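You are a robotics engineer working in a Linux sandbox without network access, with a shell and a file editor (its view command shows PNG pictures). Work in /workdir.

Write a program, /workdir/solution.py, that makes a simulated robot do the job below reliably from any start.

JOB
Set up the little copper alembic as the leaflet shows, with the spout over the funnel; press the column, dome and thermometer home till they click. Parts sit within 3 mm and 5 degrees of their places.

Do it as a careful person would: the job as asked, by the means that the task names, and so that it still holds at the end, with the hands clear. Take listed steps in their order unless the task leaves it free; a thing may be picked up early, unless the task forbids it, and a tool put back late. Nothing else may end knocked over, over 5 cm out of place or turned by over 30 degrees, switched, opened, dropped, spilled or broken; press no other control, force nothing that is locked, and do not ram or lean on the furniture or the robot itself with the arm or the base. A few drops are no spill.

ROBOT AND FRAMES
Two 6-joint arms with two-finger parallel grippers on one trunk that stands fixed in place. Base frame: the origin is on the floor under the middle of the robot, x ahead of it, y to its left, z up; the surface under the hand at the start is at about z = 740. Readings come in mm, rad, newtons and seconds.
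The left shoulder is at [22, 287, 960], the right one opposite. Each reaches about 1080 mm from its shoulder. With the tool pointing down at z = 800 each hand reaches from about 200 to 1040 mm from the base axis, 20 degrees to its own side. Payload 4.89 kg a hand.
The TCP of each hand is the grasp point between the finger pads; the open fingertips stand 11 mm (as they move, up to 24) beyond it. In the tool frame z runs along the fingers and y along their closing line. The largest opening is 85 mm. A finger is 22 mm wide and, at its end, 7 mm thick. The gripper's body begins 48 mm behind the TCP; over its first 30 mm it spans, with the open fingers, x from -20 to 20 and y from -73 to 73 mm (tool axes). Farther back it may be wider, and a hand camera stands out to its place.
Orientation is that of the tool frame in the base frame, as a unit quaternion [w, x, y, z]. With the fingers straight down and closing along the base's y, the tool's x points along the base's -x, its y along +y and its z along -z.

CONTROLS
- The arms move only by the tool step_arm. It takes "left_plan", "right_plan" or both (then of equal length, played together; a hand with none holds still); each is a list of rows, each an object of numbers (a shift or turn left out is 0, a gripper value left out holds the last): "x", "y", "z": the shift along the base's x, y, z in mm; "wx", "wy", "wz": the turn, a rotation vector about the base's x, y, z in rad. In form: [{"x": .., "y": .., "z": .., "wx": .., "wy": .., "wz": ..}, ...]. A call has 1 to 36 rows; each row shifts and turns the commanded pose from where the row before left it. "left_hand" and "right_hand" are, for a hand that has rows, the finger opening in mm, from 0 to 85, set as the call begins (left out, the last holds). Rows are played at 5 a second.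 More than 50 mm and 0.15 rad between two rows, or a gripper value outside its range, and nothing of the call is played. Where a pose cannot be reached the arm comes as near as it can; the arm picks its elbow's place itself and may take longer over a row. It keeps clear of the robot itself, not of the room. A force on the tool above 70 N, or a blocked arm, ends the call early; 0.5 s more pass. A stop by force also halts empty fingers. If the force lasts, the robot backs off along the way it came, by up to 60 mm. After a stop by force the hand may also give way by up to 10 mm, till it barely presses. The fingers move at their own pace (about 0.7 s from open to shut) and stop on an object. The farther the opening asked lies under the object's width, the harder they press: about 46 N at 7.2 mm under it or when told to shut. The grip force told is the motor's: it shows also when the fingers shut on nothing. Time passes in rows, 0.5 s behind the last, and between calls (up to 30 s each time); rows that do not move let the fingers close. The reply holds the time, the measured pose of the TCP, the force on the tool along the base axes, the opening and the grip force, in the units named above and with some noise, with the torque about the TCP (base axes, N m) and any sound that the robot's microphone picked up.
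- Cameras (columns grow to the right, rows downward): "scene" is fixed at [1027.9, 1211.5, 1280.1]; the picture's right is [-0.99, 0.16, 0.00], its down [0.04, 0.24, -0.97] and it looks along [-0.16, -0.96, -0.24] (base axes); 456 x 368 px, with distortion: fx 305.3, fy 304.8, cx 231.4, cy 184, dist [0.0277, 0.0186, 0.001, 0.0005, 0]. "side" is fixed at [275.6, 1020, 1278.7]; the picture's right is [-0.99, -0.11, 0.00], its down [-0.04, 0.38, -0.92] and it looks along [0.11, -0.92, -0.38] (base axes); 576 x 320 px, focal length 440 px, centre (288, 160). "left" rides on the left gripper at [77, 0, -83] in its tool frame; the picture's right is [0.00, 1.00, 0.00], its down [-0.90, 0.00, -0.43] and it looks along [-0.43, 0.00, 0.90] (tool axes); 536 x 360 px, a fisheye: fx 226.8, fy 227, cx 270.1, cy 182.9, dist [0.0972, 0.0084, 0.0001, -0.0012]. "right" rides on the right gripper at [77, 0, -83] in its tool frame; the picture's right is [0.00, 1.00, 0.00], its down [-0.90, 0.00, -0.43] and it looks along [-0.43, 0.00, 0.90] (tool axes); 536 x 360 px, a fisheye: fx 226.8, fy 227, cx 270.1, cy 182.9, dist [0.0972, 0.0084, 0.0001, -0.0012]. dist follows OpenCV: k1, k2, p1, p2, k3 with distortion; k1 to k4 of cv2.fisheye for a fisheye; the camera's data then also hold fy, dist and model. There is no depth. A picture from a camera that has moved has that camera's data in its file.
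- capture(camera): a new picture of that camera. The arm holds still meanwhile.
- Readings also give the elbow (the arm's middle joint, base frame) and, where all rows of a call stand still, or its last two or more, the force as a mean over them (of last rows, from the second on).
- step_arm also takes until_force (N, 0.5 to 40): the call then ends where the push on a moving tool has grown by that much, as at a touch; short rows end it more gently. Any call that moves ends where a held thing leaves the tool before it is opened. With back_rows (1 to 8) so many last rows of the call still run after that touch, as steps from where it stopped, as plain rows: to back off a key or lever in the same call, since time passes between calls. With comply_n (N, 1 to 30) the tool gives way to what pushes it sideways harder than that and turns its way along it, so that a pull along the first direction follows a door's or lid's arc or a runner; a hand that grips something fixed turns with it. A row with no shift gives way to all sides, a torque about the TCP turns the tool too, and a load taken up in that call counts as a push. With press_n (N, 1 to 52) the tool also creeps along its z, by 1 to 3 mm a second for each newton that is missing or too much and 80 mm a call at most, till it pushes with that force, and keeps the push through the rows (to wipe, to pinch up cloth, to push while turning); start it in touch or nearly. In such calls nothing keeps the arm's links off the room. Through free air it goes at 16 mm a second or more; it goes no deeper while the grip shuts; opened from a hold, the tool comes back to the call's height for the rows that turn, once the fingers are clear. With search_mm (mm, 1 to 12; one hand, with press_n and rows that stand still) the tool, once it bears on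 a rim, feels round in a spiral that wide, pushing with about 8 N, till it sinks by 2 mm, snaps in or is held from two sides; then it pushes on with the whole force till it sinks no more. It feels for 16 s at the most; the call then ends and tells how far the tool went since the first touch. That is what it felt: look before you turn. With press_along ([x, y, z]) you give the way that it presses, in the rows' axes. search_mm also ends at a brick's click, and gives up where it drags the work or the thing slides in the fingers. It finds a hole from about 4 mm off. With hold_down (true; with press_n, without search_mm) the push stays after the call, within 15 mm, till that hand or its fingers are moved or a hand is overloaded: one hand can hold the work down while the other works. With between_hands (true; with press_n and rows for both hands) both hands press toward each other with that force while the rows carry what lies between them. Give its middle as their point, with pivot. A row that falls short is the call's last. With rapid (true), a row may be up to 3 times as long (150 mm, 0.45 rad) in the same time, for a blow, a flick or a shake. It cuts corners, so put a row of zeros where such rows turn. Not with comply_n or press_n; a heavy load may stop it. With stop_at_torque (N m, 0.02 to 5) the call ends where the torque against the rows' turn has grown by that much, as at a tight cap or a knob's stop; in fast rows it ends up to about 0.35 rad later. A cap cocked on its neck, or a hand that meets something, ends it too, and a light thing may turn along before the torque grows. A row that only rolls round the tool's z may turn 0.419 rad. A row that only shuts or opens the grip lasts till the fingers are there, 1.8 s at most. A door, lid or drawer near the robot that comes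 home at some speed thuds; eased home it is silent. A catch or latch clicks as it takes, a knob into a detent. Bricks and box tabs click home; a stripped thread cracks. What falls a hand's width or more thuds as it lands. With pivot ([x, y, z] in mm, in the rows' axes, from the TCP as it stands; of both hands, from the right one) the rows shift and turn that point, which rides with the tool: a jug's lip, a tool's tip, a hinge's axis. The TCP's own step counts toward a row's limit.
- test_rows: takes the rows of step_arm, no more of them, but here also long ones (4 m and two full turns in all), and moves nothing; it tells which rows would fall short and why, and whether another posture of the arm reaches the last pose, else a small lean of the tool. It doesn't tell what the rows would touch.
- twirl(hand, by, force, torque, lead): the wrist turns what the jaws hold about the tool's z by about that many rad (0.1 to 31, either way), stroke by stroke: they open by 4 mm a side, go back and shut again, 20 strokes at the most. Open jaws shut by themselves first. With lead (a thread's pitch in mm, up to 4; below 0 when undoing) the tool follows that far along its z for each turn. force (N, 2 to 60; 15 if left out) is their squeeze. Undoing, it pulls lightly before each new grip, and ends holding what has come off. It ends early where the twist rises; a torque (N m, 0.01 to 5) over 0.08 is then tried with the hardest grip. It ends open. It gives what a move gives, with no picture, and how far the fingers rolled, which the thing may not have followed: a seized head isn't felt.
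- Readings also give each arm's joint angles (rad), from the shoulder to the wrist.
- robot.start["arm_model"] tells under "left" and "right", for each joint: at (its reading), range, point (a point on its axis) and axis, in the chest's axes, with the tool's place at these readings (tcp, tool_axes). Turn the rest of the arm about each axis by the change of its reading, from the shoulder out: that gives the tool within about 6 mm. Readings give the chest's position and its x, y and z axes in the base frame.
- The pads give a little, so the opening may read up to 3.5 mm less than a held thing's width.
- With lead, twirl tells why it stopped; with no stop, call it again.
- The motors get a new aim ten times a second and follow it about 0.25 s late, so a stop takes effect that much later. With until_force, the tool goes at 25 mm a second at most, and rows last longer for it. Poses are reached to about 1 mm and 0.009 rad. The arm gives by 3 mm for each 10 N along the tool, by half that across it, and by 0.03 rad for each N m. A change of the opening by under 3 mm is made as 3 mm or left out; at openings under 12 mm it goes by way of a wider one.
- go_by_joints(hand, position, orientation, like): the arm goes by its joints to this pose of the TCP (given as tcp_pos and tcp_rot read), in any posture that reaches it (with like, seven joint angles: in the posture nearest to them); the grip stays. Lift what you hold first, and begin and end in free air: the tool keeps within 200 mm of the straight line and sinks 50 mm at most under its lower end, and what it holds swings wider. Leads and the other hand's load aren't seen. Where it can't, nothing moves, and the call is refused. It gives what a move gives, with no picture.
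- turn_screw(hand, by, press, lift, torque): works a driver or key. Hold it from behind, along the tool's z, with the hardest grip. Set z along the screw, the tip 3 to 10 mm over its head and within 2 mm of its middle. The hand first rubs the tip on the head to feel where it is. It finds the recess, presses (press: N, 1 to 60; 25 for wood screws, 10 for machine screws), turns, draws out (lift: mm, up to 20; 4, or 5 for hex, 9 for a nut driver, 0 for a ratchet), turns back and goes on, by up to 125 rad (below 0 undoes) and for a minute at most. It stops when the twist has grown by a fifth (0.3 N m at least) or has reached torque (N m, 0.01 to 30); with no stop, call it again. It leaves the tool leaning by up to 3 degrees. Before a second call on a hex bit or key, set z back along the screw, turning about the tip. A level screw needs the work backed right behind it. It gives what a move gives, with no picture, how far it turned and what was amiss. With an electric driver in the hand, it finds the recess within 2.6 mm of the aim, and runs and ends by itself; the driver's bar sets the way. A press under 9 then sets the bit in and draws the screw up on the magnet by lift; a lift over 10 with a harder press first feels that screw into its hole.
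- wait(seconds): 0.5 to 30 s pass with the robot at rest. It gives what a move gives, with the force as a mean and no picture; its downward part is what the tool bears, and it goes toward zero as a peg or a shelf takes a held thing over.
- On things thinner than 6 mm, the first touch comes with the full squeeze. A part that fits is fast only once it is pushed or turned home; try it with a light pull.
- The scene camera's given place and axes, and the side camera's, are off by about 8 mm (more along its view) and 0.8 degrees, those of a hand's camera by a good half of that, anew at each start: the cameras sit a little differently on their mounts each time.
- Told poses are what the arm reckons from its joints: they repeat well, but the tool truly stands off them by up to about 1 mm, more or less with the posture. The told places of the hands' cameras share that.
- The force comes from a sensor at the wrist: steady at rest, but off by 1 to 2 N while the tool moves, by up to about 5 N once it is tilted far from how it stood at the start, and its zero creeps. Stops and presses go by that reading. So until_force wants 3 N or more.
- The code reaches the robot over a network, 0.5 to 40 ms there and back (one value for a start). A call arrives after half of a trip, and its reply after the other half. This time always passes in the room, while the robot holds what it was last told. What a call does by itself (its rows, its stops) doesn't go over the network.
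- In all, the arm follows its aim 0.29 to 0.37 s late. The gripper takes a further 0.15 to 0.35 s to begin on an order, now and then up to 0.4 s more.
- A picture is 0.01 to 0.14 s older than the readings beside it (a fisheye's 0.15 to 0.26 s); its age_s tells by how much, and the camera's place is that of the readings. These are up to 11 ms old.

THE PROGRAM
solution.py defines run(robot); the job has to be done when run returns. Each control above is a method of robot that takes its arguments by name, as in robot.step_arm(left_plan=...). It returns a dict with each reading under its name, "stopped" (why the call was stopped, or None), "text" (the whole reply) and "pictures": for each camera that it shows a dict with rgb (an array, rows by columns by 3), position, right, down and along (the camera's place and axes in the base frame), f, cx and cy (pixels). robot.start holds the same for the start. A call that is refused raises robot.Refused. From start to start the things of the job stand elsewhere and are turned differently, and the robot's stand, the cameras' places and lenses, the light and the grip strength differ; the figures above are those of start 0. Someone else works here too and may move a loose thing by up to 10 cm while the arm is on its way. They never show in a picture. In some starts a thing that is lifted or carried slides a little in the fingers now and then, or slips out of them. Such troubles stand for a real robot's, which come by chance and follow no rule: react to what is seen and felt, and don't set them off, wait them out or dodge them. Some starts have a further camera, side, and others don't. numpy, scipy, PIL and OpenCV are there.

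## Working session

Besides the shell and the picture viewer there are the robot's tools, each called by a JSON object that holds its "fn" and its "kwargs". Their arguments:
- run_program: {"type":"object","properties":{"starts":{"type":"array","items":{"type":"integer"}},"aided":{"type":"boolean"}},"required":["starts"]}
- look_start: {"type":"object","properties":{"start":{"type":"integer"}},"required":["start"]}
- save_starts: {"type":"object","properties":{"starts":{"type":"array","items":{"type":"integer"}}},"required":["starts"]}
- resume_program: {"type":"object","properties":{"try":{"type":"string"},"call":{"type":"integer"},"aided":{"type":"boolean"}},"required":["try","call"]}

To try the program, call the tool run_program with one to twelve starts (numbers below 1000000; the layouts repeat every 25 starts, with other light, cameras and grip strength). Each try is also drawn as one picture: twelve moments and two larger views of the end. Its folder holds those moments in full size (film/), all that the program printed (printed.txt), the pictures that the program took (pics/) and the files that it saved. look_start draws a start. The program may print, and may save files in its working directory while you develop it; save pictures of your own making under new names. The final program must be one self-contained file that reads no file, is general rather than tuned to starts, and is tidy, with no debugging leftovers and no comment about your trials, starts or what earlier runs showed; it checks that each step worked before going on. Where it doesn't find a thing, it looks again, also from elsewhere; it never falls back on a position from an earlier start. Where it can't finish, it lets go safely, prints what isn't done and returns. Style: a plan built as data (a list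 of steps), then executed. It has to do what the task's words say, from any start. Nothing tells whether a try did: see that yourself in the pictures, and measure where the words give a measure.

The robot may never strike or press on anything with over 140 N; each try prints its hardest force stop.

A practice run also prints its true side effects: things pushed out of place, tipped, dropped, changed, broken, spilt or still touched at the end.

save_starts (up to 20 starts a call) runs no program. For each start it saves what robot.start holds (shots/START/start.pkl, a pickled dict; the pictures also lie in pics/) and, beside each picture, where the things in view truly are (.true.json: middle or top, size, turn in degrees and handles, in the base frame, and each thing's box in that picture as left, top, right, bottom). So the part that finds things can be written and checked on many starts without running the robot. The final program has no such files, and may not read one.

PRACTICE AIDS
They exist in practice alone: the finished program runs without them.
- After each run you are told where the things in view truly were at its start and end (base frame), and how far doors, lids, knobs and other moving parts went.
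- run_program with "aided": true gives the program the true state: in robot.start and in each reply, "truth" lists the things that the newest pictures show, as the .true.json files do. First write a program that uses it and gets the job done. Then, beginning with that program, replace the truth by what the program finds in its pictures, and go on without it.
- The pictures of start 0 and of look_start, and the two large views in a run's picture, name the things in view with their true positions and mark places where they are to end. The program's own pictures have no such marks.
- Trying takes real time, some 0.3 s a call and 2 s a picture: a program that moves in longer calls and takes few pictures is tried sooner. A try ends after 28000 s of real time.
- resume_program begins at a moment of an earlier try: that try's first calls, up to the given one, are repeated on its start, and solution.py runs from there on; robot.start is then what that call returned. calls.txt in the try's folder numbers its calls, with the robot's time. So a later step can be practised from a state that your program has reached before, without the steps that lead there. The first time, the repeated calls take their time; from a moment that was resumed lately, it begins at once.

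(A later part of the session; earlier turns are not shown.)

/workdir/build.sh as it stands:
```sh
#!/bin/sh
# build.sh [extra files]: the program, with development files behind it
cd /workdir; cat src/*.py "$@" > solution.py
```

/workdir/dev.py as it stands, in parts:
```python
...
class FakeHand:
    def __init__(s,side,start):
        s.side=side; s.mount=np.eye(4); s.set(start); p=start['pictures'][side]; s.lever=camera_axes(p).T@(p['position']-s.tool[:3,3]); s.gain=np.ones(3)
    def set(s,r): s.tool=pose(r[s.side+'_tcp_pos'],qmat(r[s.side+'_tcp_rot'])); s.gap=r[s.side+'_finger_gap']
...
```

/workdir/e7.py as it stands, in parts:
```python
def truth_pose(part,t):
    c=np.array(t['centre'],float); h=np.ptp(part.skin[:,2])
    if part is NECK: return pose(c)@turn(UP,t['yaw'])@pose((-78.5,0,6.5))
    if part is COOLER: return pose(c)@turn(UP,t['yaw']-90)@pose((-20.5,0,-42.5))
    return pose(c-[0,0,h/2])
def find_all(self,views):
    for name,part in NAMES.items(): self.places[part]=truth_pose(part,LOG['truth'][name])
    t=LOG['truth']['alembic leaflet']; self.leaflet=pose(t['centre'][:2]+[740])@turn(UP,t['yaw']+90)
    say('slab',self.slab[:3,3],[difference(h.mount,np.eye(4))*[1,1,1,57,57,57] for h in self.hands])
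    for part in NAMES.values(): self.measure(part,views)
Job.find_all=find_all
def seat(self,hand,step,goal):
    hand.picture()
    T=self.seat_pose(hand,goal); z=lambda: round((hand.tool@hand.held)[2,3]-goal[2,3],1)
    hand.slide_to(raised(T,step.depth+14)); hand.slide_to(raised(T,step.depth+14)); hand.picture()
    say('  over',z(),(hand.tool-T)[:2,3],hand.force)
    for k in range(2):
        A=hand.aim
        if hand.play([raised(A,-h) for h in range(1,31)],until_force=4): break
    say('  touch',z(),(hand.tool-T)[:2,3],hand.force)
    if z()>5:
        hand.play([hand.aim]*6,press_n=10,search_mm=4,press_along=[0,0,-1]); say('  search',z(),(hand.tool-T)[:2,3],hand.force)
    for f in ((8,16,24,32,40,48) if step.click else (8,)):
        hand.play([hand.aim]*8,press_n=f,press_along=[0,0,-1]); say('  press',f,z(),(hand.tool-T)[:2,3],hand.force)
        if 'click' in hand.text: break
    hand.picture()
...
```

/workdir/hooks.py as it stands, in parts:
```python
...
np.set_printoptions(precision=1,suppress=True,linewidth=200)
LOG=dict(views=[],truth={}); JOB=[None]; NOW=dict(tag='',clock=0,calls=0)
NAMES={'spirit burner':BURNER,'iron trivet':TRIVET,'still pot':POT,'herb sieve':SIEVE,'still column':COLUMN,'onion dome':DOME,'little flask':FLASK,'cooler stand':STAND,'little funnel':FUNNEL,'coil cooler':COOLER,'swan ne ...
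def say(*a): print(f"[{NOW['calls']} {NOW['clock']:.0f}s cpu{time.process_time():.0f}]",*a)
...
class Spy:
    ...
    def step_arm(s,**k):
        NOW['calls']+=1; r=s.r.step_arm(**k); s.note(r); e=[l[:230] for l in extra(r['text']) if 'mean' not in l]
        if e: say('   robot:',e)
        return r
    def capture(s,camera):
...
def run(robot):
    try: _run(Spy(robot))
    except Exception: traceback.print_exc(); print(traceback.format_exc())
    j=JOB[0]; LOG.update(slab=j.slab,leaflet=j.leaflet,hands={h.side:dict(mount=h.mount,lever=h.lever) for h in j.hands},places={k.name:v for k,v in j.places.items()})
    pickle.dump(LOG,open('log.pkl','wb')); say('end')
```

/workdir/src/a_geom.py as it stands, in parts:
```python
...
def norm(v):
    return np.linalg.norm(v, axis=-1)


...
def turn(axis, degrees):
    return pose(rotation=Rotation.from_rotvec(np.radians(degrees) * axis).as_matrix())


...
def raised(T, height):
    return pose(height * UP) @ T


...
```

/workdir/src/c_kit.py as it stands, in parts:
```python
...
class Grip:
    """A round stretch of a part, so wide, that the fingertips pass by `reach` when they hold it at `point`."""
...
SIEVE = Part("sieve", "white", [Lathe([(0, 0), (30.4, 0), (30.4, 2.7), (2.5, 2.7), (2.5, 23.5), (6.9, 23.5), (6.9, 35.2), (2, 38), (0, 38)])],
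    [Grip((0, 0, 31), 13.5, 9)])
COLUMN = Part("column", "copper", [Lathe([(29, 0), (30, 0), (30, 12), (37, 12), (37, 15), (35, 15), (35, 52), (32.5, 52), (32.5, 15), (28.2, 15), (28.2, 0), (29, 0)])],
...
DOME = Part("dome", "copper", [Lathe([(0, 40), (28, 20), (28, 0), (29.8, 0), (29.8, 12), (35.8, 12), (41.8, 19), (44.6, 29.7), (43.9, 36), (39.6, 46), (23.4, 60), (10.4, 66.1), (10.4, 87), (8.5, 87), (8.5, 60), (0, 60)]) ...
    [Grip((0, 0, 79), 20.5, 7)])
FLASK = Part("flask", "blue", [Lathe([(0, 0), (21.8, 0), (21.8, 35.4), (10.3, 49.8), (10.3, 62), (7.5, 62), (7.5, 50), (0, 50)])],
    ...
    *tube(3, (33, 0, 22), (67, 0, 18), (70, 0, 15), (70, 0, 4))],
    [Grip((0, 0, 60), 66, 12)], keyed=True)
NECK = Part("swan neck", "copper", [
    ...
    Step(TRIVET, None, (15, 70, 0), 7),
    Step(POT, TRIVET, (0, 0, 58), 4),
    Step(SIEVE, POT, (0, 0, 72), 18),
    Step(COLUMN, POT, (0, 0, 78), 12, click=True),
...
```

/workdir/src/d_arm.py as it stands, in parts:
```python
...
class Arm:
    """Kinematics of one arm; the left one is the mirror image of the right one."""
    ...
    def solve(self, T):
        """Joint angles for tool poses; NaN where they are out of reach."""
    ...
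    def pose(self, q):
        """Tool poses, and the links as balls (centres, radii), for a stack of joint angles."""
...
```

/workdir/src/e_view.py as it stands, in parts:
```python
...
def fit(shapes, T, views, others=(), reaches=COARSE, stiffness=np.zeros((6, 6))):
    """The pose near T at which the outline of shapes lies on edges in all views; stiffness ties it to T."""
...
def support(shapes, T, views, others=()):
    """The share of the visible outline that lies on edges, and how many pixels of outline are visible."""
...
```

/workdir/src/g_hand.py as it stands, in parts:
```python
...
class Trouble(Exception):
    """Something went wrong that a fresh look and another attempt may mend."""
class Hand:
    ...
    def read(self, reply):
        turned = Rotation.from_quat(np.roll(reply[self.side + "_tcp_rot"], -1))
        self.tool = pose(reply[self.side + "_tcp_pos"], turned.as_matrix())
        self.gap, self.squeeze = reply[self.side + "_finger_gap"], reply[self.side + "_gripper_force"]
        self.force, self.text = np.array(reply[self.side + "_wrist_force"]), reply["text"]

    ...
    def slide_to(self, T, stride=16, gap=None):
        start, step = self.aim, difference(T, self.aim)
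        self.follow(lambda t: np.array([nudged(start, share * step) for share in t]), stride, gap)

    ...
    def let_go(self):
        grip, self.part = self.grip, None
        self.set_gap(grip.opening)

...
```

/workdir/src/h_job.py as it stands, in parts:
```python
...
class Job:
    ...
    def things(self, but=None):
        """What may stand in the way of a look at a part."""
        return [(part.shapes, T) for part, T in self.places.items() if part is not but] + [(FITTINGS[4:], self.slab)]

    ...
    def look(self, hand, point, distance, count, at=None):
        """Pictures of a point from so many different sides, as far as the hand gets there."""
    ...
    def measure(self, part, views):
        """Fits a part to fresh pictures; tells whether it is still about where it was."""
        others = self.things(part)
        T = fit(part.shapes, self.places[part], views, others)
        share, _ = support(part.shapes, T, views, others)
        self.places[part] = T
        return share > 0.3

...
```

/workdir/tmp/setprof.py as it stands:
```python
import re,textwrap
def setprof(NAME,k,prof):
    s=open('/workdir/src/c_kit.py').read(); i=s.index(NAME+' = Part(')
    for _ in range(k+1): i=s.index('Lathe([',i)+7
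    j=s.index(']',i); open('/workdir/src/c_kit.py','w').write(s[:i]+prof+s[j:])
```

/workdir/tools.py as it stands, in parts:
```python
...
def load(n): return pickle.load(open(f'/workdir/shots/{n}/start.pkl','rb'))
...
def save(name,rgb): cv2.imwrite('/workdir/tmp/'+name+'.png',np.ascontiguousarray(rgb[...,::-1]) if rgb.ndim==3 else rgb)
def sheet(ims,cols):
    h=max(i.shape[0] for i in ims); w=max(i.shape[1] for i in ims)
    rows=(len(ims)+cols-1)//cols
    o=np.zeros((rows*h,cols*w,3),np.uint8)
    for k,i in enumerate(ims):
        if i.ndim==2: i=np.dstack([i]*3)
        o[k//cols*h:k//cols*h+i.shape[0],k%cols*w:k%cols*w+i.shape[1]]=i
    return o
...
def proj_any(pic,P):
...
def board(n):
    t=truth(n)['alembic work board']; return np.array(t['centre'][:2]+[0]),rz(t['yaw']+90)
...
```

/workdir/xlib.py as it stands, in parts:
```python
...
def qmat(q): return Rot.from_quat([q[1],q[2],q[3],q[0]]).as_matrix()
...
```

View /workdir/tmp/a.png

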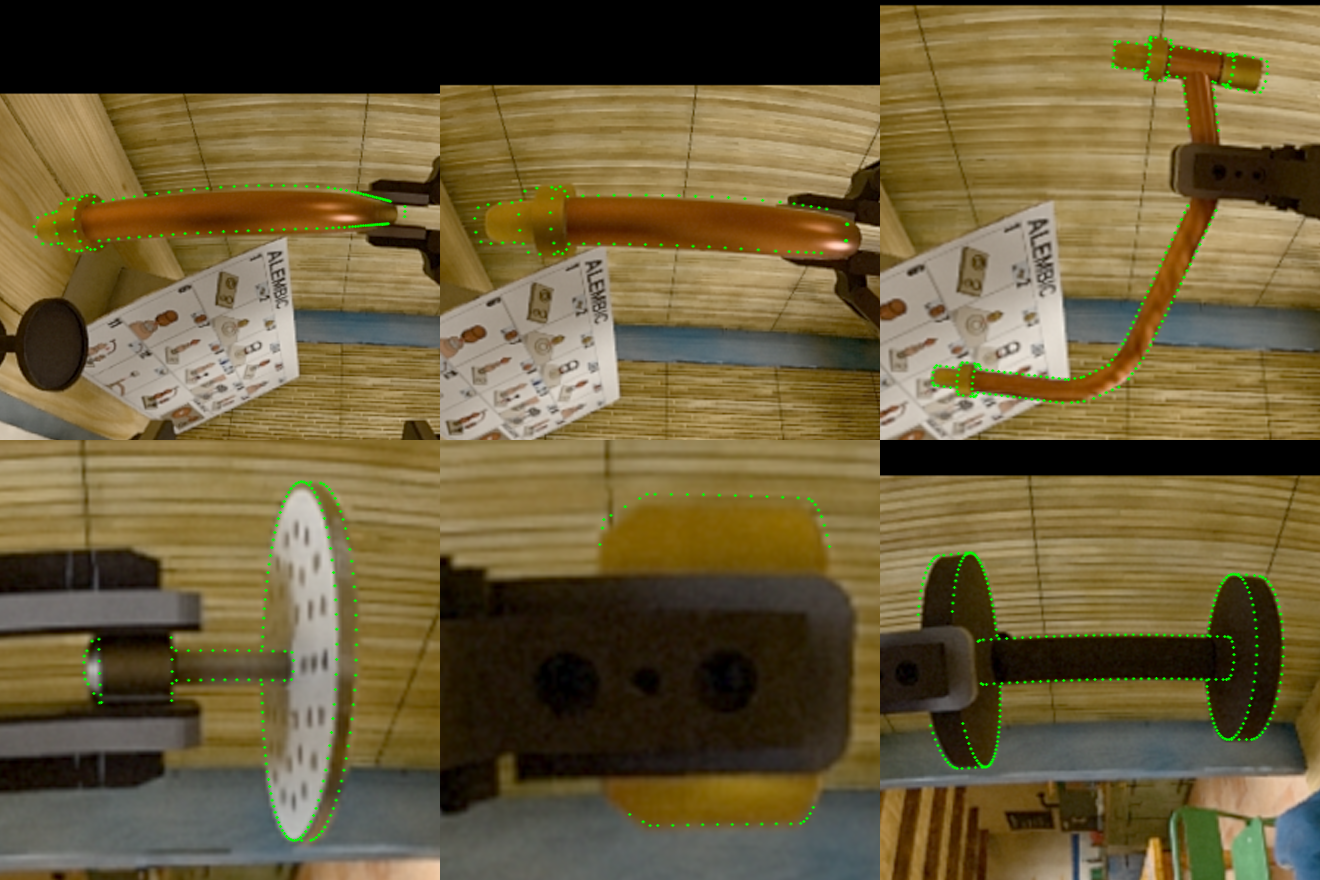

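```bash
cd /workdir; python3 - <<'E'
exec(open('/workdir/tmp/setprof.py').read())
setprof('FUNNEL',0,'(0, 0), (4, 0), (6.3, 3), (6.3, 13.5), (9.7, 13.5), (20.3, 26.5), (20.3, 36), (18, 36), (18, 27), (6.5, 14), (5.4, 14), (5.4, 14.3), (0, 14.3)')
setprof('COOLER',0,'(0, 0), (31.5, 0), (32.7, 3.4), (32.7, 70), (30.2, 70), (30.2, 4), (10.5, 4), (10.5, 85), (8.6, 85), (8.6, 66), (0, 66)')
s=open('/workdir/src/c_kit.py').read()
s=s.replace("(0, 0, 58), 4","(0, 0, 55), 7").replace("(0, 0, 72), 18","(0, 0, 68), 22").replace("[Grip((0, 0, 79), 20.5, 7)]","[Grip((0, 0, 78), 20.5, 8)]").replace("[Grip((0, 0, 31), 13.5, 9)]","[Grip((0, 0, 30), 13.5, 8)]").replace("[Grip((0, 0, 60), 66, 12)]","[Grip((0, 0, 58), 66, 12)]")
open('/workdir/src/c_kit.py','w').write(s)
s=open('/workdir/hooks.py').read()
s=s.replace("""        if e: say('   robot:',e)
""","""        h='left' if 'left_plan' in k else 'right'
        LOG['calls'].append(dict(n=NOW['calls'],tag=NOW['tag'],ask={a:b for a,b in k.items() if 'plan' not in a},rows=len(k[h+'_plan']),side=h,clock=r['clock'],stopped=r['stopped'],**{a:r[h+'_'+a] for a in('tcp_pos','tcp_rot','finger_gap','gripper_force','wrist_force','wrist_torque')}))
        e=[l for l in e if 'as much as was asked' not in l]
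        if e: say('   robot:',e,'at',r[h+'_tcp_pos'],'gap',r[h+'_finger_gap'],'of',len(k[h+'_plan']),'rows',NOW['tag'])
""").replace("LOG=dict(views=[],","LOG=dict(views=[],calls=[],").replace("except Exception: traceback.print_exc(); print","except Exception: print")
open('/workdir/hooks.py','w').write(s)
s=open('/workdir/e7.py').read()
s=s.replace("if 'click' in hand.text: break","if 'heard' in hand.text: break").replace("(8,16,24,32,40,48)","(12,20,28,36,44,50)")
s=s.replace("""    for part in NAMES.values(): self.measure(part,views)
""","""    for part in NAMES.values(): from_truth(self,part,views)
def from_truth(self,part,views):
    t=[LOG['truth'][n] for n in NAMES if NAMES[n] is part][0]; T=truth_pose(part,t); c=np.array(t['centre'],float)
    if t['tilt']>2:
        C=[fit(part.shapes,pose(c)@turn(np.array([np.cos(a),np.sin(a),0]),t['tilt'])@pose(-c)@T,views,self.things(part),(4,3,2,1.4,1)) for a in np.arange(12)*np.pi/6]
        T=max(C,key=lambda U:support(part.shapes,U,views,self.things(part))[0])
    self.places[part]=T; self.measure(part,views)
_do=Job.do
def do(self,step):
    for k in range(3):
        try: return _do(self,step)
        except Trouble as e:
            say('TROUBLE',e)
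            for hand in self.hands:
                if hand.part:
                    was=(hand.tool@hand.held)[:3,3]; hand.let_go(); hand.slide_to(raised(hand.aim,60))
                    views=self.look(hand,np.r_[was[:2],770],300,3); say('  dropped from',was,[LOG['truth'][n] for n in NAMES if NAMES[n] is step.part])
                    from_truth(self,step.part,views)
    raise Trouble('gave up')
Job.do=do
""")
open('/workdir/e7.py','w').write(s)
E
./build.sh hooks.py e7.py; python3 tmp/dry.py 8 | grep -v measure | awk 'NR%2==0'
```

```text
[37 97s cpu4]  carry burner left 5.8 lean 0.0 0.0
[61 155s cpu7]  carry trivet left 3.0 lean 0.0 0.0
[83 200s cpu11]  carry pot left 7.1 lean 0.0 0.0
[104 248s cpu16]  carry sieve right 3.4 lean 0.0 0.0
[129 309s cpu19]  carry column right 5.1 lean 0.0 0.0
[151 355s cpu23]  carry dome right 1.4 lean 0.0 0.0
[173 401s cpu26]  carry flask right 1.7 lean 0.0 0.0
[196 450s cpu31]  carry stand left 7.5 lean 0.0 0.0
[222 516s cpu34]  carry funnel right 4.0 lean 15.0 15.0
[248 582s cpu36]  carry cooler right 2.0 lean 0.0 0.0
[269 629s cpu40]  carry swan neck left 1.5 lean 0.0 0.0
[294 688s cpu42]  carry thermometer right 16.4 lean 30.0 30.0
[321 760s cpu43] end
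```

{"fn": "run_program", "kwargs": {"starts": [0,3,7,24], "aided": true}}

```text
start 0: the program ran to its end; ended at 1091 s after 386 calls; force stops 0; side effects: none; picture: runs/009_start0/film.png
truly, at the start (base frame, mm): spirit burner middle [664.0, 76.0, 761.0], turned 149.0 degrees; iron trivet middle [391.0, 320.0, 781.0], turned 126.0 degrees; still pot middle [612.0, 206.0, 795.0], turned -87.0 degrees; herb sieve middle [352.0, 41.0, 769.0], turned 8.0 degrees; cooler stand middle [580.0, -275.0, 803.0], turned -90.0 degrees; coil cooler middle [522.0, -378.0, 792.0], turned -112.0 degrees; little flask middle [411.0, -444.0, 781.0], turned -123.0 degrees; little funnel middle [436.0, -274.0, 768.0], turned 117.0 degrees; swan neck middle [355.0, -128.0, 819.0], turned -90.0 degrees; still column middle [485.0, 165.0, 776.0], turned -90.0 degrees; onion dome middle [365.0, 157.0, 793.0], turned -90.0 degrees; still thermometer middle [334.0, -273.0, 764.0], turned -46.0 degrees; stone slab middle [525.0, -50.0, 764.0], turned -90.0 degrees; alembic work board middle [470.0, -50.0, 790.0], turned -90.0 degrees; alembic leaflet middle [819.0, -211.0, 873.0], turned -96.0 degrees; little blue t-shirt middle [786.0, 333.0, 775.0], its own corners (two of the hem, then the upper outer ends) [[711.0, 335.0, 742.0], [777.0, 340.0, 741.0], [839.0, 242.0, 741.0], [728.0, 416.0, 741.0]], the middle of its top edge [876.0, 310.0, 742.0], 21% lying open
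truly, at the end (base frame, mm): spirit burner middle [540.0, 21.0, 793.0], turned 148.0 degrees; iron trivet middle [541.0, 20.0, 803.0], turned 126.0 degrees; still pot middle [542.0, 20.0, 872.0], turned -87.0 degrees; herb sieve middle [542.0, 21.0, 914.0], turned -8.0 degrees; cooler stand middle [555.0, -134.0, 825.0], turned -90.0 degrees; coil cooler middle [534.0, -135.0, 914.0], turned -90.0 degrees; little flask middle [486.0, -135.0, 803.0], turned -78.0 degrees; little funnel middle [486.0, -135.0, 838.0], turned 132.0 degrees; swan neck middle [549.0, -58.0, 1010.0], turned -85.0 degrees; still column middle [542.0, 20.0, 931.0], turned -135.0 degrees; onion dome middle [542.0, 20.0, 988.0], turned -105.0 degrees; still thermometer middle [542.0, 20.0, 1079.0], turned -34.0 degrees
pu60]   press 8 -2.8 [ 0.4 -0.1] [-1.1  0.3  7.8]
[296 822s cpu61]  measure funnel [-39.6 -85.8  48.2] tilt 0.9 hd 14.7 [  0.7 895.3] err [ 0.2 -0.2 -0.1] true [820.0, 856.0] 0
[296 822s cpu63]  carry cooler right 3.7 lean 15.0 15.0
[300 835s cpu64]  measure cooler [  16.4 -335.5  -21.7] tilt 0.6 hd 157.6 [   0.6 1521.8] err [1.3 0.8 0.5] true [750.0, 835.0] 0
[300 835s cpu64]  carry cooler right 3.7 lean 15.0 15.0
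[302 839s cpu65]  measure cooler [  16.2 -335.9  -21.8] tilt 0.3 hd 157.8 [   0.6 2309.1] err [1.  0.4 0.5] true [750.0, 835.0] 0
[311 858s cpu66]   over 19.4 [-0.1  0.1] [-1.1  1.2 -2.4]
[312 863s cpu66]   touch -0.6 [0.4 0. ] [-1.5  0.8 -2.5]
[313 865s cpu66]   press 8 -0.8 [0.6 0.3] [-2.3 -0.5  6. ]
[323 893s cpu67]  measure cooler [ 30.4 -84.5  99.9] tilt 0.3 hd -179.0 [   0.6 2121.9] err [0.7 0.8 0.2] true [872.0, 957.0] 0
[323 893s cpu68]  carry swan neck left 1.6 lean 1.0 0.0
[330 918s cpu69]  measure swan neck [-170.7   -1.5   53.4] tilt 0.6 hd -90.0 [   0.6 1453. ] err [-0.  -1.5 -0.3] true [752.0, 887.0] 0
[330 918s cpu69]  carry swan neck left 1.6 lean 1.0 0.0
[332 926s cpu70]  measure swan neck [-170.3   -0.9   54. ] tilt 0.5 hd -90.1 [   0.6 1947.9] err [ 0.4 -0.9  0.2] true [752.0, 887.0] 0
[341 944s cpu70]   over 27.7 [ 0.1 -0.1] [ 0.6 -0.1  0.2]
[342 951s cpu70]   touch -0.3 [0.4 0.2] [0.4 0.6 1.8]
[343 953s cpu70]   press 8 -0.8 [0.2 0.4] [0.1 0.9 7. ]
[352 974s cpu71]  measure swan neck [ 17.1  70.3 246.6] tilt 0.5 hd -85.3 [   0.7 1889.3] err [ 0.7 -0.3  1.8] true [943.0, 1078.0] 0
[352 974s cpu72]  carry thermometer right 3.6 lean 2.0 0.0
[358 998s cpu73]  measure thermometer [-190.8 -224.2  -22. ] tilt 2.6 hd 0.1 [  0.7 271.9] err [ 1.1 -0.7  0.2] true [750.0, 779.0] 0
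[358 998s cpu73]  carry thermometer right 3.6 lean 3.0 0.0
[360 1003s cpu73]  measure thermometer [-191.5 -223.5  -22.6] tilt 2.5 hd 0.0 [  0.7 418.5] err [ 0.3 -0.  -0.4] true [750.0, 779.0] 0
[370 1025s cpu74]   over 31.3 [ 0.3 -0. ] [0.  1.5 0. ]
[371 1030s cpu74]   touch 13.6 [0.3 0.4] [-0.5  1.2  0.2]
[372 1047s cpu74]   search 8.3 [ 0.5 -1.4] [-2.3 -0.9  8.4]
[373 1049s cpu74]   press 12 8.3 [ 0.7 -1. ] [-1.8 -1.1 11.5]
[374 1051s cpu74]    robot: ['heard: snap'] at [542.5, 20.3, 1108.1] gap 31.2 of 8 rows /do:thermometer/seat:thermometer
[374 1051s cpu74]   press 20 4.1 [ 0.3 -0.7] [-1.4 -2.1 18.7]
[384 1080s cpu74]  measure thermometer [ 21.1  68.8 292.6] tilt 9.1 hd 15.7 [  0.6 428.1] err [ 4.8 -0.6 -0.2] true [1064.0, 1094.0] 1
[386 1091s cpu75] end

start 3: the program ran to its end; ended at 6 s after 1 calls; force stops 0; side effects: none; picture: runs/009_start3/film.png
truly, at the start (base frame, mm): spirit burner middle [676.0, 235.0, 761.0], turned -16.0 degrees; iron trivet middle [413.0, 385.0, 781.0], turned -18.0 degrees; still pot middle [552.0, 402.0, 795.0], turned 14.0 degrees; herb sieve middle [355.0, 160.0, 769.0], turned -90.0 degrees; cooler stand middle [538.0, -206.0, 803.0], turned -173.0 degrees; coil cooler middle [588.0, -325.0, 792.0], turned -161.0 degrees; little flask middle [466.0, -337.0, 781.0], turned 132.0 degrees; little funnel middle [304.0, -143.0, 768.0], turned -177.0 degrees; swan neck middle [355.0, -28.0, 819.0], turned -90.0 degrees; still column middle [485.0, 265.0, 776.0], turned -90.0 degrees; onion dome middle [365.0, 257.0, 793.0], turned -90.0 degrees; still thermometer middle [353.0, -312.0, 764.0], turned 122.0 degrees; stone slab middle [525.0, 50.0, 764.0], turned -90.0 degrees; alembic leaflet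 middle [788.0, -199.0, 873.0], turned -84.0 degrees; alembic work board middle [470.0, 50.0, 790.0], turned -90.0 degrees; little blue t-shirt middle [786.0, 433.0, 775.0], its own corners (two of the hem, then the upper outer ends) [[711.0, 434.0, 742.0], [777.0, 440.0, 741.0], [839.0, 341.0, 741.0], [728.0, 515.0, 741.0]], the middle of its top edge [876.0, 410.0, 742.0], 21% lying open
truly, at the end (base frame, mm): spirit burner middle [676.0, 235.0, 761.0], turned -16.0 degrees; iron trivet middle [413.0, 385.0, 781.0], turned -18.0 degrees; still pot middle [552.0, 402.0, 795.0], turned 14.0 degrees; herb sieve middle [355.0, 160.0, 769.0], turned -90.0 degrees; cooler stand middle [538.0, -206.0, 803.0], turned -173.0 degrees; coil cooler middle [588.0, -325.0, 792.0], turned -161.0 degrees; little flask middle [466.0, -337.0, 781.0], turned 132.0 degrees; little funnel middle [304.0, -143.0, 768.0], turned -177.0 degrees; swan neck middle [355.0, -28.0, 819.0], turned -90.0 degrees; still column middle [485.0, 265.0, 776.0], turned -90.0 degrees; onion dome middle [365.0, 257.0, 793.0], turned -90.0 degrees; still thermometer middle [353.0, -312.0, 764.0], turned 122.0 degrees; little blue t-shirt middle [786.0, 433.0, 775.0], its own corners (two of the hem, then the upper outer ends) [[711.0, 434.0, 742.0], [777.0, 440.0, 741.0], [839.0, 341.0, 741.0], [728.0, 515.0, 741.0]], the middle of its top edge [876.0, 410.0, 742.0], 21% lying open; stone slab middle [525.0, 50.0, 764.0], turned -90.0 degrees; alembic work board middle [470.0, 50.0, 790.0], turned -90.0 degrees
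[1 6s cpu3]    robot: ['head pan, tilt: [0.098, 0.995]', 'stopped in row 14 (right hand): the arm was blocked; the commanded pose is now the measured one'] at [406.6, -290.6, 1196.6] gap 85.1 of 17 rows /survey
Traceback (most recent call last):
  File "solution.py", line 972, in run
    try: _run(Spy(robot))
         ~~~~^^^^^^^^^^^^
  File "solution.py", line 925, in run
    job.survey()
    ~~~~~~~~~~^^
  File "solution.py", line 962, in g
    try: r=f(self,*a,**k)
           ~^^^^^^^^^^^^^
  File "solution.py", line 819, in survey
    self.park(self.other(hand))
    ~~~~~~~~~^^^^^^^^^^^^^^^^^^
  File "solution.py", line 789, in park
    self.travel(hand, hand.arm.home)
    ~~~~~~~~~~~^^^^^^^^^^^^^^^^^^^^^
  File "solution.py", line 785, in travel
    hand.swing_to(stop, gap)
    ~~~~~~~~~~~~~^^^^^^^^^^^
  File "solution.py", line 714, in swing_to
    self.follow(lambda t: self.arm.pose(start + t[:, None] * (posture - start))[0], 34 if self.part else 46, gap)
    ~~~~~~~~~~~^^^^^^^^^^^^^^^^^^^^^^^^^^^^^^^^^^^^^^^^^^^^^^^^^^^^^^^^^^^^^^^^^^^^^^^^^^^^^^^^^^^^^^^^^^^^^^^^^^
  File "solution.py", line 708, in follow
    raise Trouble(f"the {self.side} arm was stopped: {stopped}")
<run_path>.Trouble: the right arm was stopped: stopped in row 14 (right hand): the arm was blocked; the commanded pose is now the measured one

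[1 6s cpu3] end

start 7: the program ran to its end; ended at 6 s after 2 calls; force stops 0; side effects: none; picture: runs/009_start7/film.png
truly, at the start (base frame, mm): spirit burner middle [622.0, 228.0, 761.0], turned -88.0 degrees; iron trivet middle [282.0, 441.0, 780.0], turned -37.0 degrees; still pot middle [488.0, 480.0, 791.0], turned 47.0 degrees; herb sieve middle [305.0, 160.0, 769.0], turned -90.0 degrees; cooler stand middle [643.0, 71.0, 793.0], turned -87.0 degrees; coil cooler middle [543.0, -367.0, 789.0], turned 79.0 degrees; little flask middle [253.0, -137.0, 781.0], turned 81.0 degrees; little funnel middle [314.0, -309.0, 768.0], turned -117.0 degrees; swan neck middle [305.0, -28.0, 819.0], turned -90.0 degrees; still column middle [529.0, 336.0, 776.0], turned 1.0 degrees; onion dome middle [286.0, 264.0, 793.0], turned -90.0 degrees; still thermometer middle [335.0, -167.0, 764.0], turned 108.0 degrees; little blue t-shirt middle [736.0, 433.0, 775.0], its own corners (two of the hem, then the upper outer ends) [[661.0, 435.0, 742.0], [727.0, 440.0, 741.0], [789.0, 342.0, 741.0], [678.0, 515.0, 741.0]], the middle of its top edge [825.0, 410.0, 742.0], 21% lying open; stone slab middle [475.0, 50.0, 764.0], turned -90.0 degrees; alembic leaflet middle [771.0, -223.0, 873.0], turned -96.0 degrees; alembic work board middle [420.0, 50.0, 790.0], turned -90.0 degrees
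truly, at the end (base frame, mm): spirit burner middle [622.0, 228.0, 761.0], turned -88.0 degrees; iron trivet middle [282.0, 441.0, 780.0], turned -37.0 degrees; still pot middle [488.0, 480.0, 791.0], turned 47.0 degrees; herb sieve middle [305.0, 160.0, 769.0], turned -90.0 degrees; cooler stand middle [643.0, 71.0, 793.0], turned -87.0 degrees; coil cooler middle [543.0, -367.0, 789.0], turned 79.0 degrees; little flask middle [253.0, -137.0, 781.0], turned 81.0 degrees; little funnel middle [314.0, -309.0, 768.0], turned -117.0 degrees; swan neck middle [305.0, -28.0, 819.0], turned -90.0 degrees; still column middle [529.0, 336.0, 776.0], turned 1.0 degrees; onion dome middle [286.0, 264.0, 793.0], turned -90.0 degrees; still thermometer middle [335.0, -167.0, 764.0], turned 108.0 degrees; little blue t-shirt middle [736.0, 433.0, 775.0], its own corners (two of the hem, then the upper outer ends) [[661.0, 435.0, 742.0], [727.0, 440.0, 741.0], [789.0, 342.0, 741.0], [678.0, 515.0, 741.0]], the middle of its top edge [825.0, 410.0, 742.0], 21% lying open; stone slab middle [475.0, 50.0, 764.0], turned -90.0 degrees
[2 6s cpu2]    robot: ['stopped in row 7 (right hand): the arm was blocked; the commanded pose is now the measured one'] at [395.9, -282.0, 1230.2] gap 85.0 of 14 rows /survey
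Traceback (most recent call last):
  File "solution.py", line 972, in run
    try: _run(Spy(robot))
         ~~~~^^^^^^^^^^^^
  File "solution.py", line 925, in run
    job.survey()
    ~~~~~~~~~~^^
  File "solution.py", line 962, in g
    try: r=f(self,*a,**k)
           ~^^^^^^^^^^^^^
  File "solution.py", line 819, in survey
    self.park(self.other(hand))
    ~~~~~~~~~^^^^^^^^^^^^^^^^^^
  File "solution.py", line 789, in park
    self.travel(hand, hand.arm.home)
    ~~~~~~~~~~~^^^^^^^^^^^^^^^^^^^^^
  File "solution.py", line 785, in travel
    hand.swing_to(stop, gap)
    ~~~~~~~~~~~~~^^^^^^^^^^^
  File "solution.py", line 714, in swing_to
    self.follow(lambda t: self.arm.pose(start + t[:, None] * (posture - start))[0], 34 if self.part else 46, gap)
    ~~~~~~~~~~~^^^^^^^^^^^^^^^^^^^^^^^^^^^^^^^^^^^^^^^^^^^^^^^^^^^^^^^^^^^^^^^^^^^^^^^^^^^^^^^^^^^^^^^^^^^^^^^^^^
  File "solution.py", line 708, in follow
    raise Trouble(f"the {self.side} arm was stopped: {stopped}")
<run_path>.Trouble: the right arm was stopped: stopped in row 7 (right hand): the arm was blocked; the commanded pose is now the measured one

[2 6s cpu2] end

start 24: the program ran to its end; ended at 4 s after 1 calls; force stops 0; side effects: none; picture: runs/009_start24/film.png
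truly, at the start (base frame, mm): spirit burner middle [658.0, 113.0, 766.0], turned -110.0 degrees; iron trivet middle [414.0, 407.0, 781.0], turned -52.0 degrees; still pot middle [571.0, 465.0, 793.0], turned -6.0 degrees; herb sieve middle [292.0, 116.0, 767.0], turned -90.0 degrees; cooler stand middle [521.0, -385.0, 793.0], turned -102.0 degrees; coil cooler middle [534.0, -236.0, 792.0], turned 71.0 degrees; little flask middle [394.0, -374.0, 776.0], turned 14.0 degrees; little funnel middle [346.0, -302.0, 768.0], turned 101.0 degrees; swan neck middle [355.0, -28.0, 819.0], turned -90.0 degrees; still column middle [485.0, 265.0, 776.0], turned -90.0 degrees; onion dome middle [323.0, 254.0, 793.0], turned -38.0 degrees; still thermometer middle [421.0, -232.0, 764.0], turned -171.0 degrees; little blue t-shirt middle [786.0, 433.0, 775.0], its own corners (two of the hem, then the upper outer ends) [[711.0, 434.0, 742.0], [777.0, 440.0, 741.0], [839.0, 341.0, 741.0], [728.0, 515.0, 741.0]], the middle of its top edge [876.0, 410.0, 742.0], 21% lying open; stone slab middle [525.0, 50.0, 764.0], turned -90.0 degrees; alembic leaflet middle [832.0, -129.0, 873.0], turned -100.0 degrees; alembic work board middle [470.0, 50.0, 790.0], turned -90.0 degrees
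truly, at the end (base frame, mm): spirit burner middle [658.0, 113.0, 766.0], turned -110.0 degrees; iron trivet middle [414.0, 407.0, 781.0], turned -52.0 degrees; still pot middle [571.0, 465.0, 793.0], turned -6.0 degrees; herb sieve middle [292.0, 116.0, 767.0], turned -90.0 degrees; cooler stand middle [521.0, -385.0, 793.0], turned -102.0 degrees; coil cooler middle [534.0, -236.0, 792.0], turned 71.0 degrees; little flask middle [394.0, -374.0, 776.0], turned 14.0 degrees; little funnel middle [346.0, -302.0, 768.0], turned 101.0 degrees; swan neck middle [355.0, -28.0, 819.0], turned -90.0 degrees; still column middle [485.0, 265.0, 776.0], turned -90.0 degrees; onion dome middle [323.0, 254.0, 793.0], turned -38.0 degrees; still thermometer middle [421.0, -232.0, 764.0], turned -171.0 degrees; little blue t-shirt middle [786.0, 433.0, 775.0], its own corners (two of the hem, then the upper outer ends) [[711.0, 434.0, 742.0], [777.0, 440.0, 741.0], [839.0, 341.0, 741.0], [728.0, 515.0, 741.0]], the middle of its top edge [876.0, 410.0, 742.0], 21% lying open; stone slab middle [525.0, 50.0, 764.0], turned -90.0 degrees; alembic work board middle [470.0, 50.0, 790.0], turned -90.0 degrees
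[1 4s cpu2]    robot: ['stopped in row 11 (right hand): the arm was blocked; the commanded pose is now the measured one'] at [423.1, -285.6, 1205.4] gap 85.0 of 15 rows /survey
Traceback (most recent call last):
  File "solution.py", line 972, in run
    try: _run(Spy(robot))
         ~~~~^^^^^^^^^^^^
  File "solution.py", line 925, in run
    job.survey()
    ~~~~~~~~~~^^
  File "solution.py", line 962, in g
    try: r=f(self,*a,**k)
           ~^^^^^^^^^^^^^
  File "solution.py", line 819, in survey
    self.park(self.other(hand))
    ~~~~~~~~~^^^^^^^^^^^^^^^^^^
  File "solution.py", line 789, in park
    self.travel(hand, hand.arm.home)
    ~~~~~~~~~~~^^^^^^^^^^^^^^^^^^^^^
  File "solution.py", line 785, in travel
    hand.swing_to(stop, gap)
    ~~~~~~~~~~~~~^^^^^^^^^^^
  File "solution.py", line 714, in swing_to
    self.follow(lambda t: self.arm.pose(start + t[:, None] * (posture - start))[0], 34 if self.part else 46, gap)
    ~~~~~~~~~~~^^^^^^^^^^^^^^^^^^^^^^^^^^^^^^^^^^^^^^^^^^^^^^^^^^^^^^^^^^^^^^^^^^^^^^^^^^^^^^^^^^^^^^^^^^^^^^^^^^
  File "solution.py", line 708, in follow
    raise Trouble(f"the {self.side} arm was stopped: {stopped}")
<run_path>.Trouble: the right arm was stopped: stopped in row 11 (right hand): the arm was blocked; the commanded pose is now the measured one

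[1 4s cpu2] end
```

```bash
cd /workdir; rm -f tmp/a.png; ls runs/009_start3/film; python3 - <<'E'
from dev import *
ims=[cv2.imread(sorted(glob.glob(f'runs/009_start{n}/film/*'))[-1])[...,::-1] for n in(3,24)]
print(ims[0].shape)
save('a',sheet([cv2.resize(i,None,fx=660/i.shape[1],fy=660/i.shape[1],interpolation=cv2.INTER_AREA) for i in ims],2))
A=Arm('right')
for n,p in((3,[406.6,-290.6,1196.6]),(7,[395.9,-282,1230.2]),(24,[423.1,-285.6,1205.4])):
    L=pickle.load(open(f'runs/009_start{n}/log.pkl','rb')); c=L['calls'][-1]; T=pose(c['tcp_pos'],qmat(c['tcp_rot'])); o,R=board(n)
    _,l,r=A.pose(A.solve(T)[None]); print(n,c['wrist_force'],(l[0][[10,13,17,20,21,24,27,28]]-o-[55,0,0]).round().tolist())
E
```

```text
00_0s.png
01_0s.png
02_0s.png
03_6s.png
04_6s.png
05_6s.png
06_6s.png
07_6s.png
08_6s.png
09_6s.png
10_6s.png
11_6s.png
(400, 640, 3)
3 [-0.5, 0.3, 0.5] [[-606.0, -461.0, 1361.0], [-548.0, -462.0, 1373.0], [-383.0, -464.0, 1406.0], [-259.0, -467.0, 1431.0], [-222.0, -487.0, 1438.0], [-220.0, -367.0, 1438.0], [-155.0, -341.0, 1438.0], [-120.0, -342.0, 1459.0]]
7 [0.3, -0.3, -0.5] [[-555.0, -464.0, 1361.0], [-497.0, -464.0, 1378.0], [-336.0, -463.0, 1426.0], [-215.0, -462.0, 1461.0], [-179.0, -482.0, 1472.0], [-179.0, -362.0, 1472.0], [-115.0, -334.0, 1472.0], [-80.0, -334.0, 1492.0]]
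24 [-0.2, -0.8, -0.2] [[-586.0, -463.0, 1368.0], [-527.0, -463.0, 1380.0], [-362.0, -463.0, 1414.0], [-239.0, -464.0, 1440.0], [-202.0, -484.0, 1448.0], [-201.0, -364.0, 1448.0], [-136.0, -337.0, 1447.0], [-101.0, -337.0, 1467.0]]
```

View /workdir/tmp/a.png

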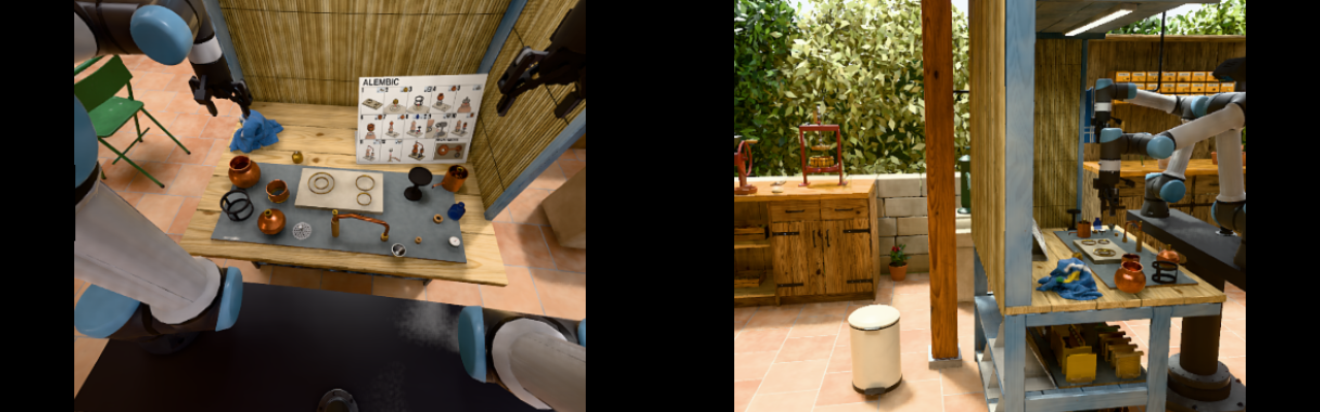

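```bash
cd /workdir; rm -f tmp/a.png
python3 - <<'E'
from dev import *
ims=[]
for n in range(30):
    s=load(n); o,R=board(n)
    for c in('scene','side'):
        if c not in s['pictures']: continue
        p=s['pictures'][c]; uv=proj_any(p,np.array([o+R@[-150,-450,1500]]))[0]; h,w=p['rgb'].shape[:2]
        if np.isfinite(uv).all() and 20<uv[0]<w-20 and 15<uv[1]<h:
            im=p['rgb'].copy(); cv2.circle(im,tuple(uv.astype(int).tolist()),3,(255,0,255),1); r=int(p['f']*450/norm(p['position']-(o+R@[-150,-450,1500]))); 
            im=cv2.getRectSubPix(im,(2*r,2*r),tuple(uv.tolist())); im=cv2.resize(im,(330,330),interpolation=cv2.INTER_CUBIC); cv2.putText(im,f'{n}{c}',(3,320),0,.6,(255,255,0),2); ims.append(im); print(n,c,((p['position']-o)@R).round(),r)
save('a',sheet(ims[:12],4))
E
```

```text
0 scene [ 558. 1262. 1280.] 73
1 scene [ 747. 1211. 1572.] 65
2 side [ 794. 1305. 1316.] 80
3 side [ 628. 1964. 1549.] 77
4 side [ 657. 1126. 1808.] 89
5 side [ -362. -2430.  2262.] 75
6 side [ 400.  998. 2074.] 72
7 scene [ 112. 1578. 1619.] 109
8 side [-189. 2292. 1954.] 71
11 side [ 335. 1312. 2173.] 77
12 scene [ 708. 1666. 1348.] 75
12 side [-837.  150. 2062.] 130
13 side [ 672.  967. 2030.] 80
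14 side [ 866. 1618. 1607.] 85
15 side [ 848. 1576. 1640.] 87
17 side [ 960. 1557. 1672.] 86
18 side [ -24. 2500. 1470.] 67
19 side [ 671. 1372. 2118.] 82
20 scene [ 307. 1548. 1662.] 88
21 scene [ 430. 1240. 1397.] 78
22 side [-692.  187. 2230.] 98
23 scene [1153. 1920. 1650.] 69
24 scene [ 829. 2056. 1424.] 76
24 side [-397. 2388. 1500.] 69
25 scene [ 621. 1599. 1396.] 76
26 side [ 839. 1235. 2319.] 82
27 side [ 857. 1304. 2274.] 81
28 side [ 670.  937. 2104.] 79
29 side [ 916. 1575. 1506.] 86
```

View /workdir/tmp/a.png

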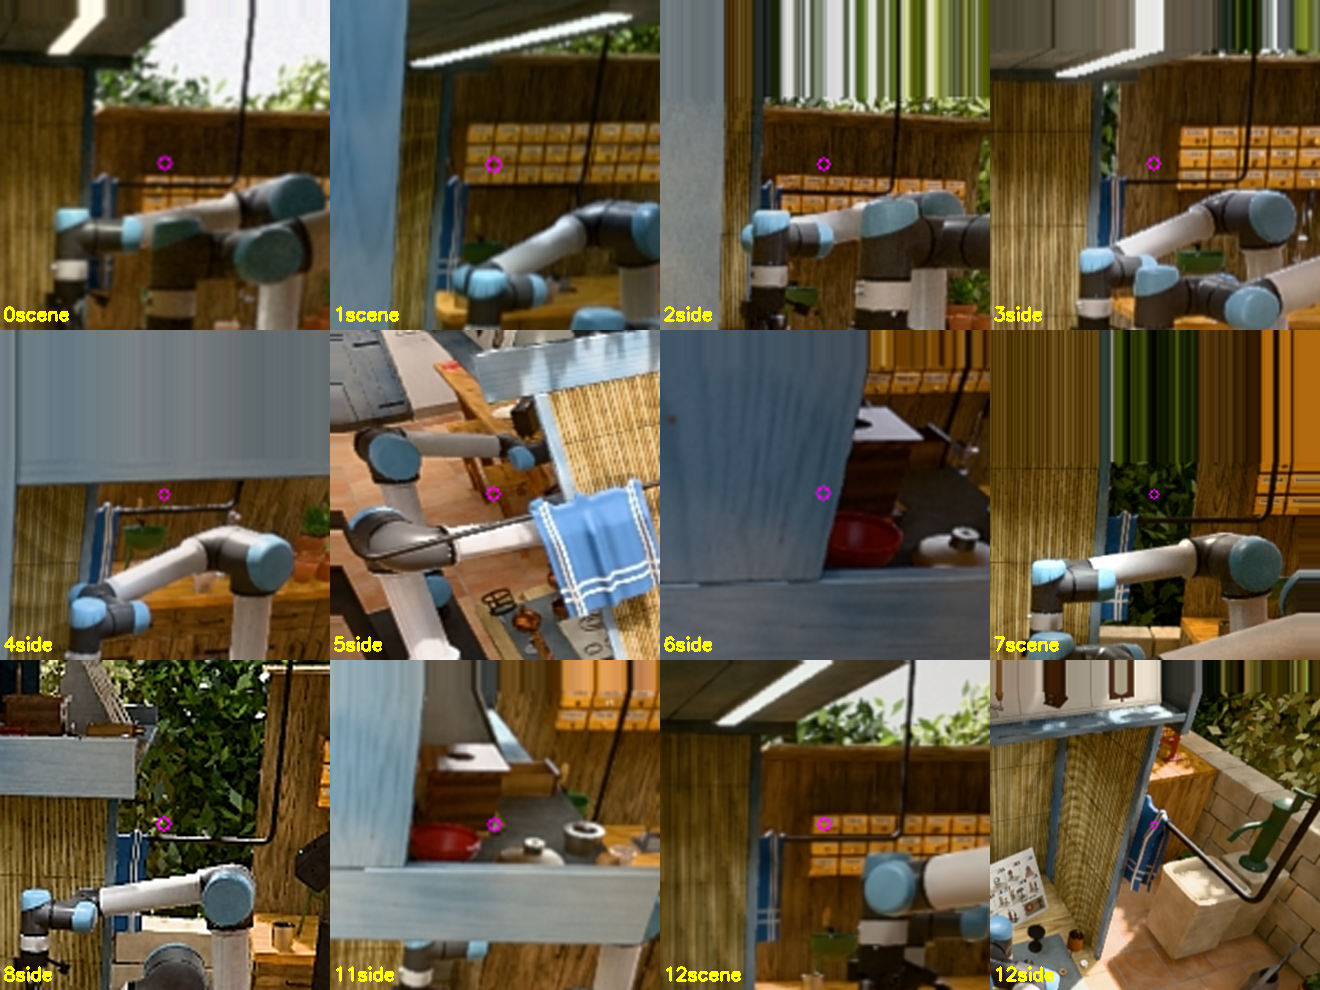

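```bash
cd /workdir; python3 - <<'E'
from dev import *
from scipy.optimize import least_squares
def tri(obs):
    def res(x):
        out=[]
        for n,c,u,v in obs:
            s=load(n); o,R=board(n); p=s['pictures'][c]; c0=o+R@[-150,-450,1500]; uv=proj_any(p,np.array([c0]))[0]; r=int(p['f']*450/norm(p['position']-c0))
            out+=list(proj_any(p,np.array([o+R@x]))[0]-(uv+(np.array([u,v])-165)*2*r/330))
        return out
    f=least_squares(res,[-300,-500,1450]); print(f.x-[55,0,772],f.fun)
tri([(0,'scene',235,186),(3,'side',255,181),(8,'side',272,179),(12,'side',262,240),(5,'side',32,228),(7,'scene',278,190),(12,'scene',240,176)])
tri([(12,'side',165,150),(5,'side',202,175),(8,'side',143,175)])
tri([(12,'side',150,232),(5,'side',242,287),(12,'scene',118,282)])
tri([(8,'side',135,138),(0,'scene',130,68),(1,'scene',160,70)])
E
cut -c1-170 runs/009_start0/printed.txt | grep -v "carry\|measure" 
```

```text
[-477.66 -531.11  686.99] [ 6.81  0.55 -0.61 -0.51 -1.77 -0.24  0.94  2.62  2.6   1.66 -6.55 -6.73  4.57  3.56]
[-138.45 -499.09  710.7 ] [ 0.48  3.08  1.13 -1.76 -1.26 -3.15]
[-139.52 -531.27  418.67] [ 0.76 -0.96  1.36 -1.51  2.54  2.3 ]
[ -88.37 -303.24  886.39] [ -6.67 -12.52   7.05   3.5   -1.19   6.88]
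[35 118s cpu5] slab [525.7 -49.4 771.7] [array([-4.4,  2.5,  3.3, -0.1,  0. ,  0.2]), array([-1.5, -2.7, -3.2, -0.1,  0.3,  0.4])]
[53 183s cpu22]   over 21.2 [0.3 0.2] [ 0.4 -0.2  0.6]
[54 188s cpu22]   touch 1.4 [ 0.1 -0. ] [ 0.9 -0.2  1.1]
[55 190s cpu22]   press 8 1.3 [ 0.1 -0.1] [-1.3  1.   7.7]
[81 258s cpu27]   over 20.8 [-0.   0.1] [0.3 0.1 0.3]
[82 262s cpu27]   touch 3.6 [-0.2  0.5] [-0.3  0.4 -0.3]
[83 265s cpu27]   press 8 -0.0 [-0.1  0.4] [-2.9  1.7  8. ]
[109 330s cpu32]   over 21.2 [-0.2 -0.1] [ 1.1  0.3 -1.8]
[110 335s cpu32]   touch 0.1 [ 0.4 -0.1] [-0.1  0.3 -1.5]
[111 337s cpu32]   press 8 0.1 [-0.1 -0.3] [-1.5  1.2  4.9]
[139 413s cpu36]   over 35.8 [0.  0.2] [-0.1  0.2 -0.3]
[141 421s cpu36]   touch 0.9 [0.  0.3] [-0.4  0.1  0.7]
[142 424s cpu36]   press 8 0.5 [-0.2  0.5] [-2.  -1.5  9. ]
[168 487s cpu42]   over 26.1 [-0.3  0.3] [-0.1  0.4 -0.9]
[169 494s cpu42]   touch 0.7 [-0.5  0.4] [0.2 0.6 1. ]
[170 496s cpu42]   press 12 0.6 [-0.1  0.7] [-0.3  0.  10.9]
[171 498s cpu42]   press 20 0.5 [0.3 0.4] [-1.6  0.6 19.4]
[172 500s cpu42]   press 28 -4.4 [0.6 0.6] [-0.7  0.  24.2]
[173 502s cpu42]    robot: ['heard: snap'] at [541.5, 20.3, 936.1] gap 70.1 of 8 rows /do:column/seat:column
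[173 502s cpu42]   press 36 -7.9 [0.  0.6] [-5.2 -3.4 34.7]
[199 567s cpu47]   over 26.4 [ 0.  -0.4] [ 0.1  0.  -1.1]
[200 573s cpu47]   touch 2.0 [0.6 0.1] [-0.1  0.   0.5]
[201 576s cpu47]   press 12 1.8 [0.5 0.2] [-1.2 -0.9 10.4]
[202 578s cpu47]   press 20 1.7 [0.6 0.3] [-1.9 -1.6 18.7]
[203 580s cpu47]   press 28 1.5 [0.7 0.3] [-2.8 -2.3 26.7]
[204 582s cpu47]   press 36 -1.9 [0.7 0.6] [-1.1 -1.3 33.2]
[205 584s cpu47]    robot: ['heard: snap'] at [541.9, 20.4, 1034.8] gap 20.8 of 8 rows /do:dome/seat:dome
[205 584s cpu47]   press 44 -3.4 [0.5 0.1] [-5.  -3.9 42. ]
[231 655s cpu50]   over 20.9 [ 0.1 -0.6] [-0.5  0.9 -0.3]
[232 661s cpu50]   touch 0.4 [ 0.4 -0.2] [0.2 0.8 0.3]
[233 663s cpu50]   press 8 0.3 [ 0.5 -0.1] [-1.9  0.1  7.4]
[257 721s cpu56]   over 21.3 [0.5 0.3] [-0.7  0.8 -3.6]
[258 726s cpu56]   touch -0.1 [0.6 0.2] [-0.4  0.5 -2.7]
[259 729s cpu56]   press 8 -0.2 [0.3 0.4] [-1.7  0.3  2.7]
[283 782s cpu60]   over 26.1 [-0.2 -0. ] [-0.3  0.5 -0.2]
[284 788s cpu60]   touch -2.7 [-0.  -0.2] [-0.4  0.7  1. ]
[285 791s cpu60]   press 8 -2.8 [ 0.4 -0.1] [-1.1  0.3  7.8]
[311 858s cpu66]   over 19.4 [-0.1  0.1] [-1.1  1.2 -2.4]
[312 863s cpu66]   touch -0.6 [0.4 0. ] [-1.5  0.8 -2.5]
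[313 865s cpu66]   press 8 -0.8 [0.6 0.3] [-2.3 -0.5  6. ]
[341 944s cpu70]   over 27.7 [ 0.1 -0.1] [ 0.6 -0.1  0.2]
[342 951s cpu70]   touch -0.3 [0.4 0.2] [0.4 0.6 1.8]
[343 953s cpu70]   press 8 -0.8 [0.2 0.4] [0.1 0.9 7. ]
[370 1025s cpu74]   over 31.3 [ 0.3 -0. ] [0.  1.5 0. ]
[371 1030s cpu74]   touch 13.6 [0.3 0.4] [-0.5  1.2  0.2]
[372 1047s cpu74]   search 8.3 [ 0.5 -1.4] [-2.3 -0.9  8.4]
[373 1049s cpu74]   press 12 8.3 [ 0.7 -1. ] [-1.8 -1.1 11.5]
[374 1051s cpu74]    robot: ['heard: snap'] at [542.5, 20.3, 1108.1] gap 31.2 of 8 rows /do:thermometer/seat:thermometer
[374 1051s cpu74]   press 20 4.1 [ 0.3 -0.7] [-1.4 -2.1 18.7]
[386 1091s cpu75] end
```

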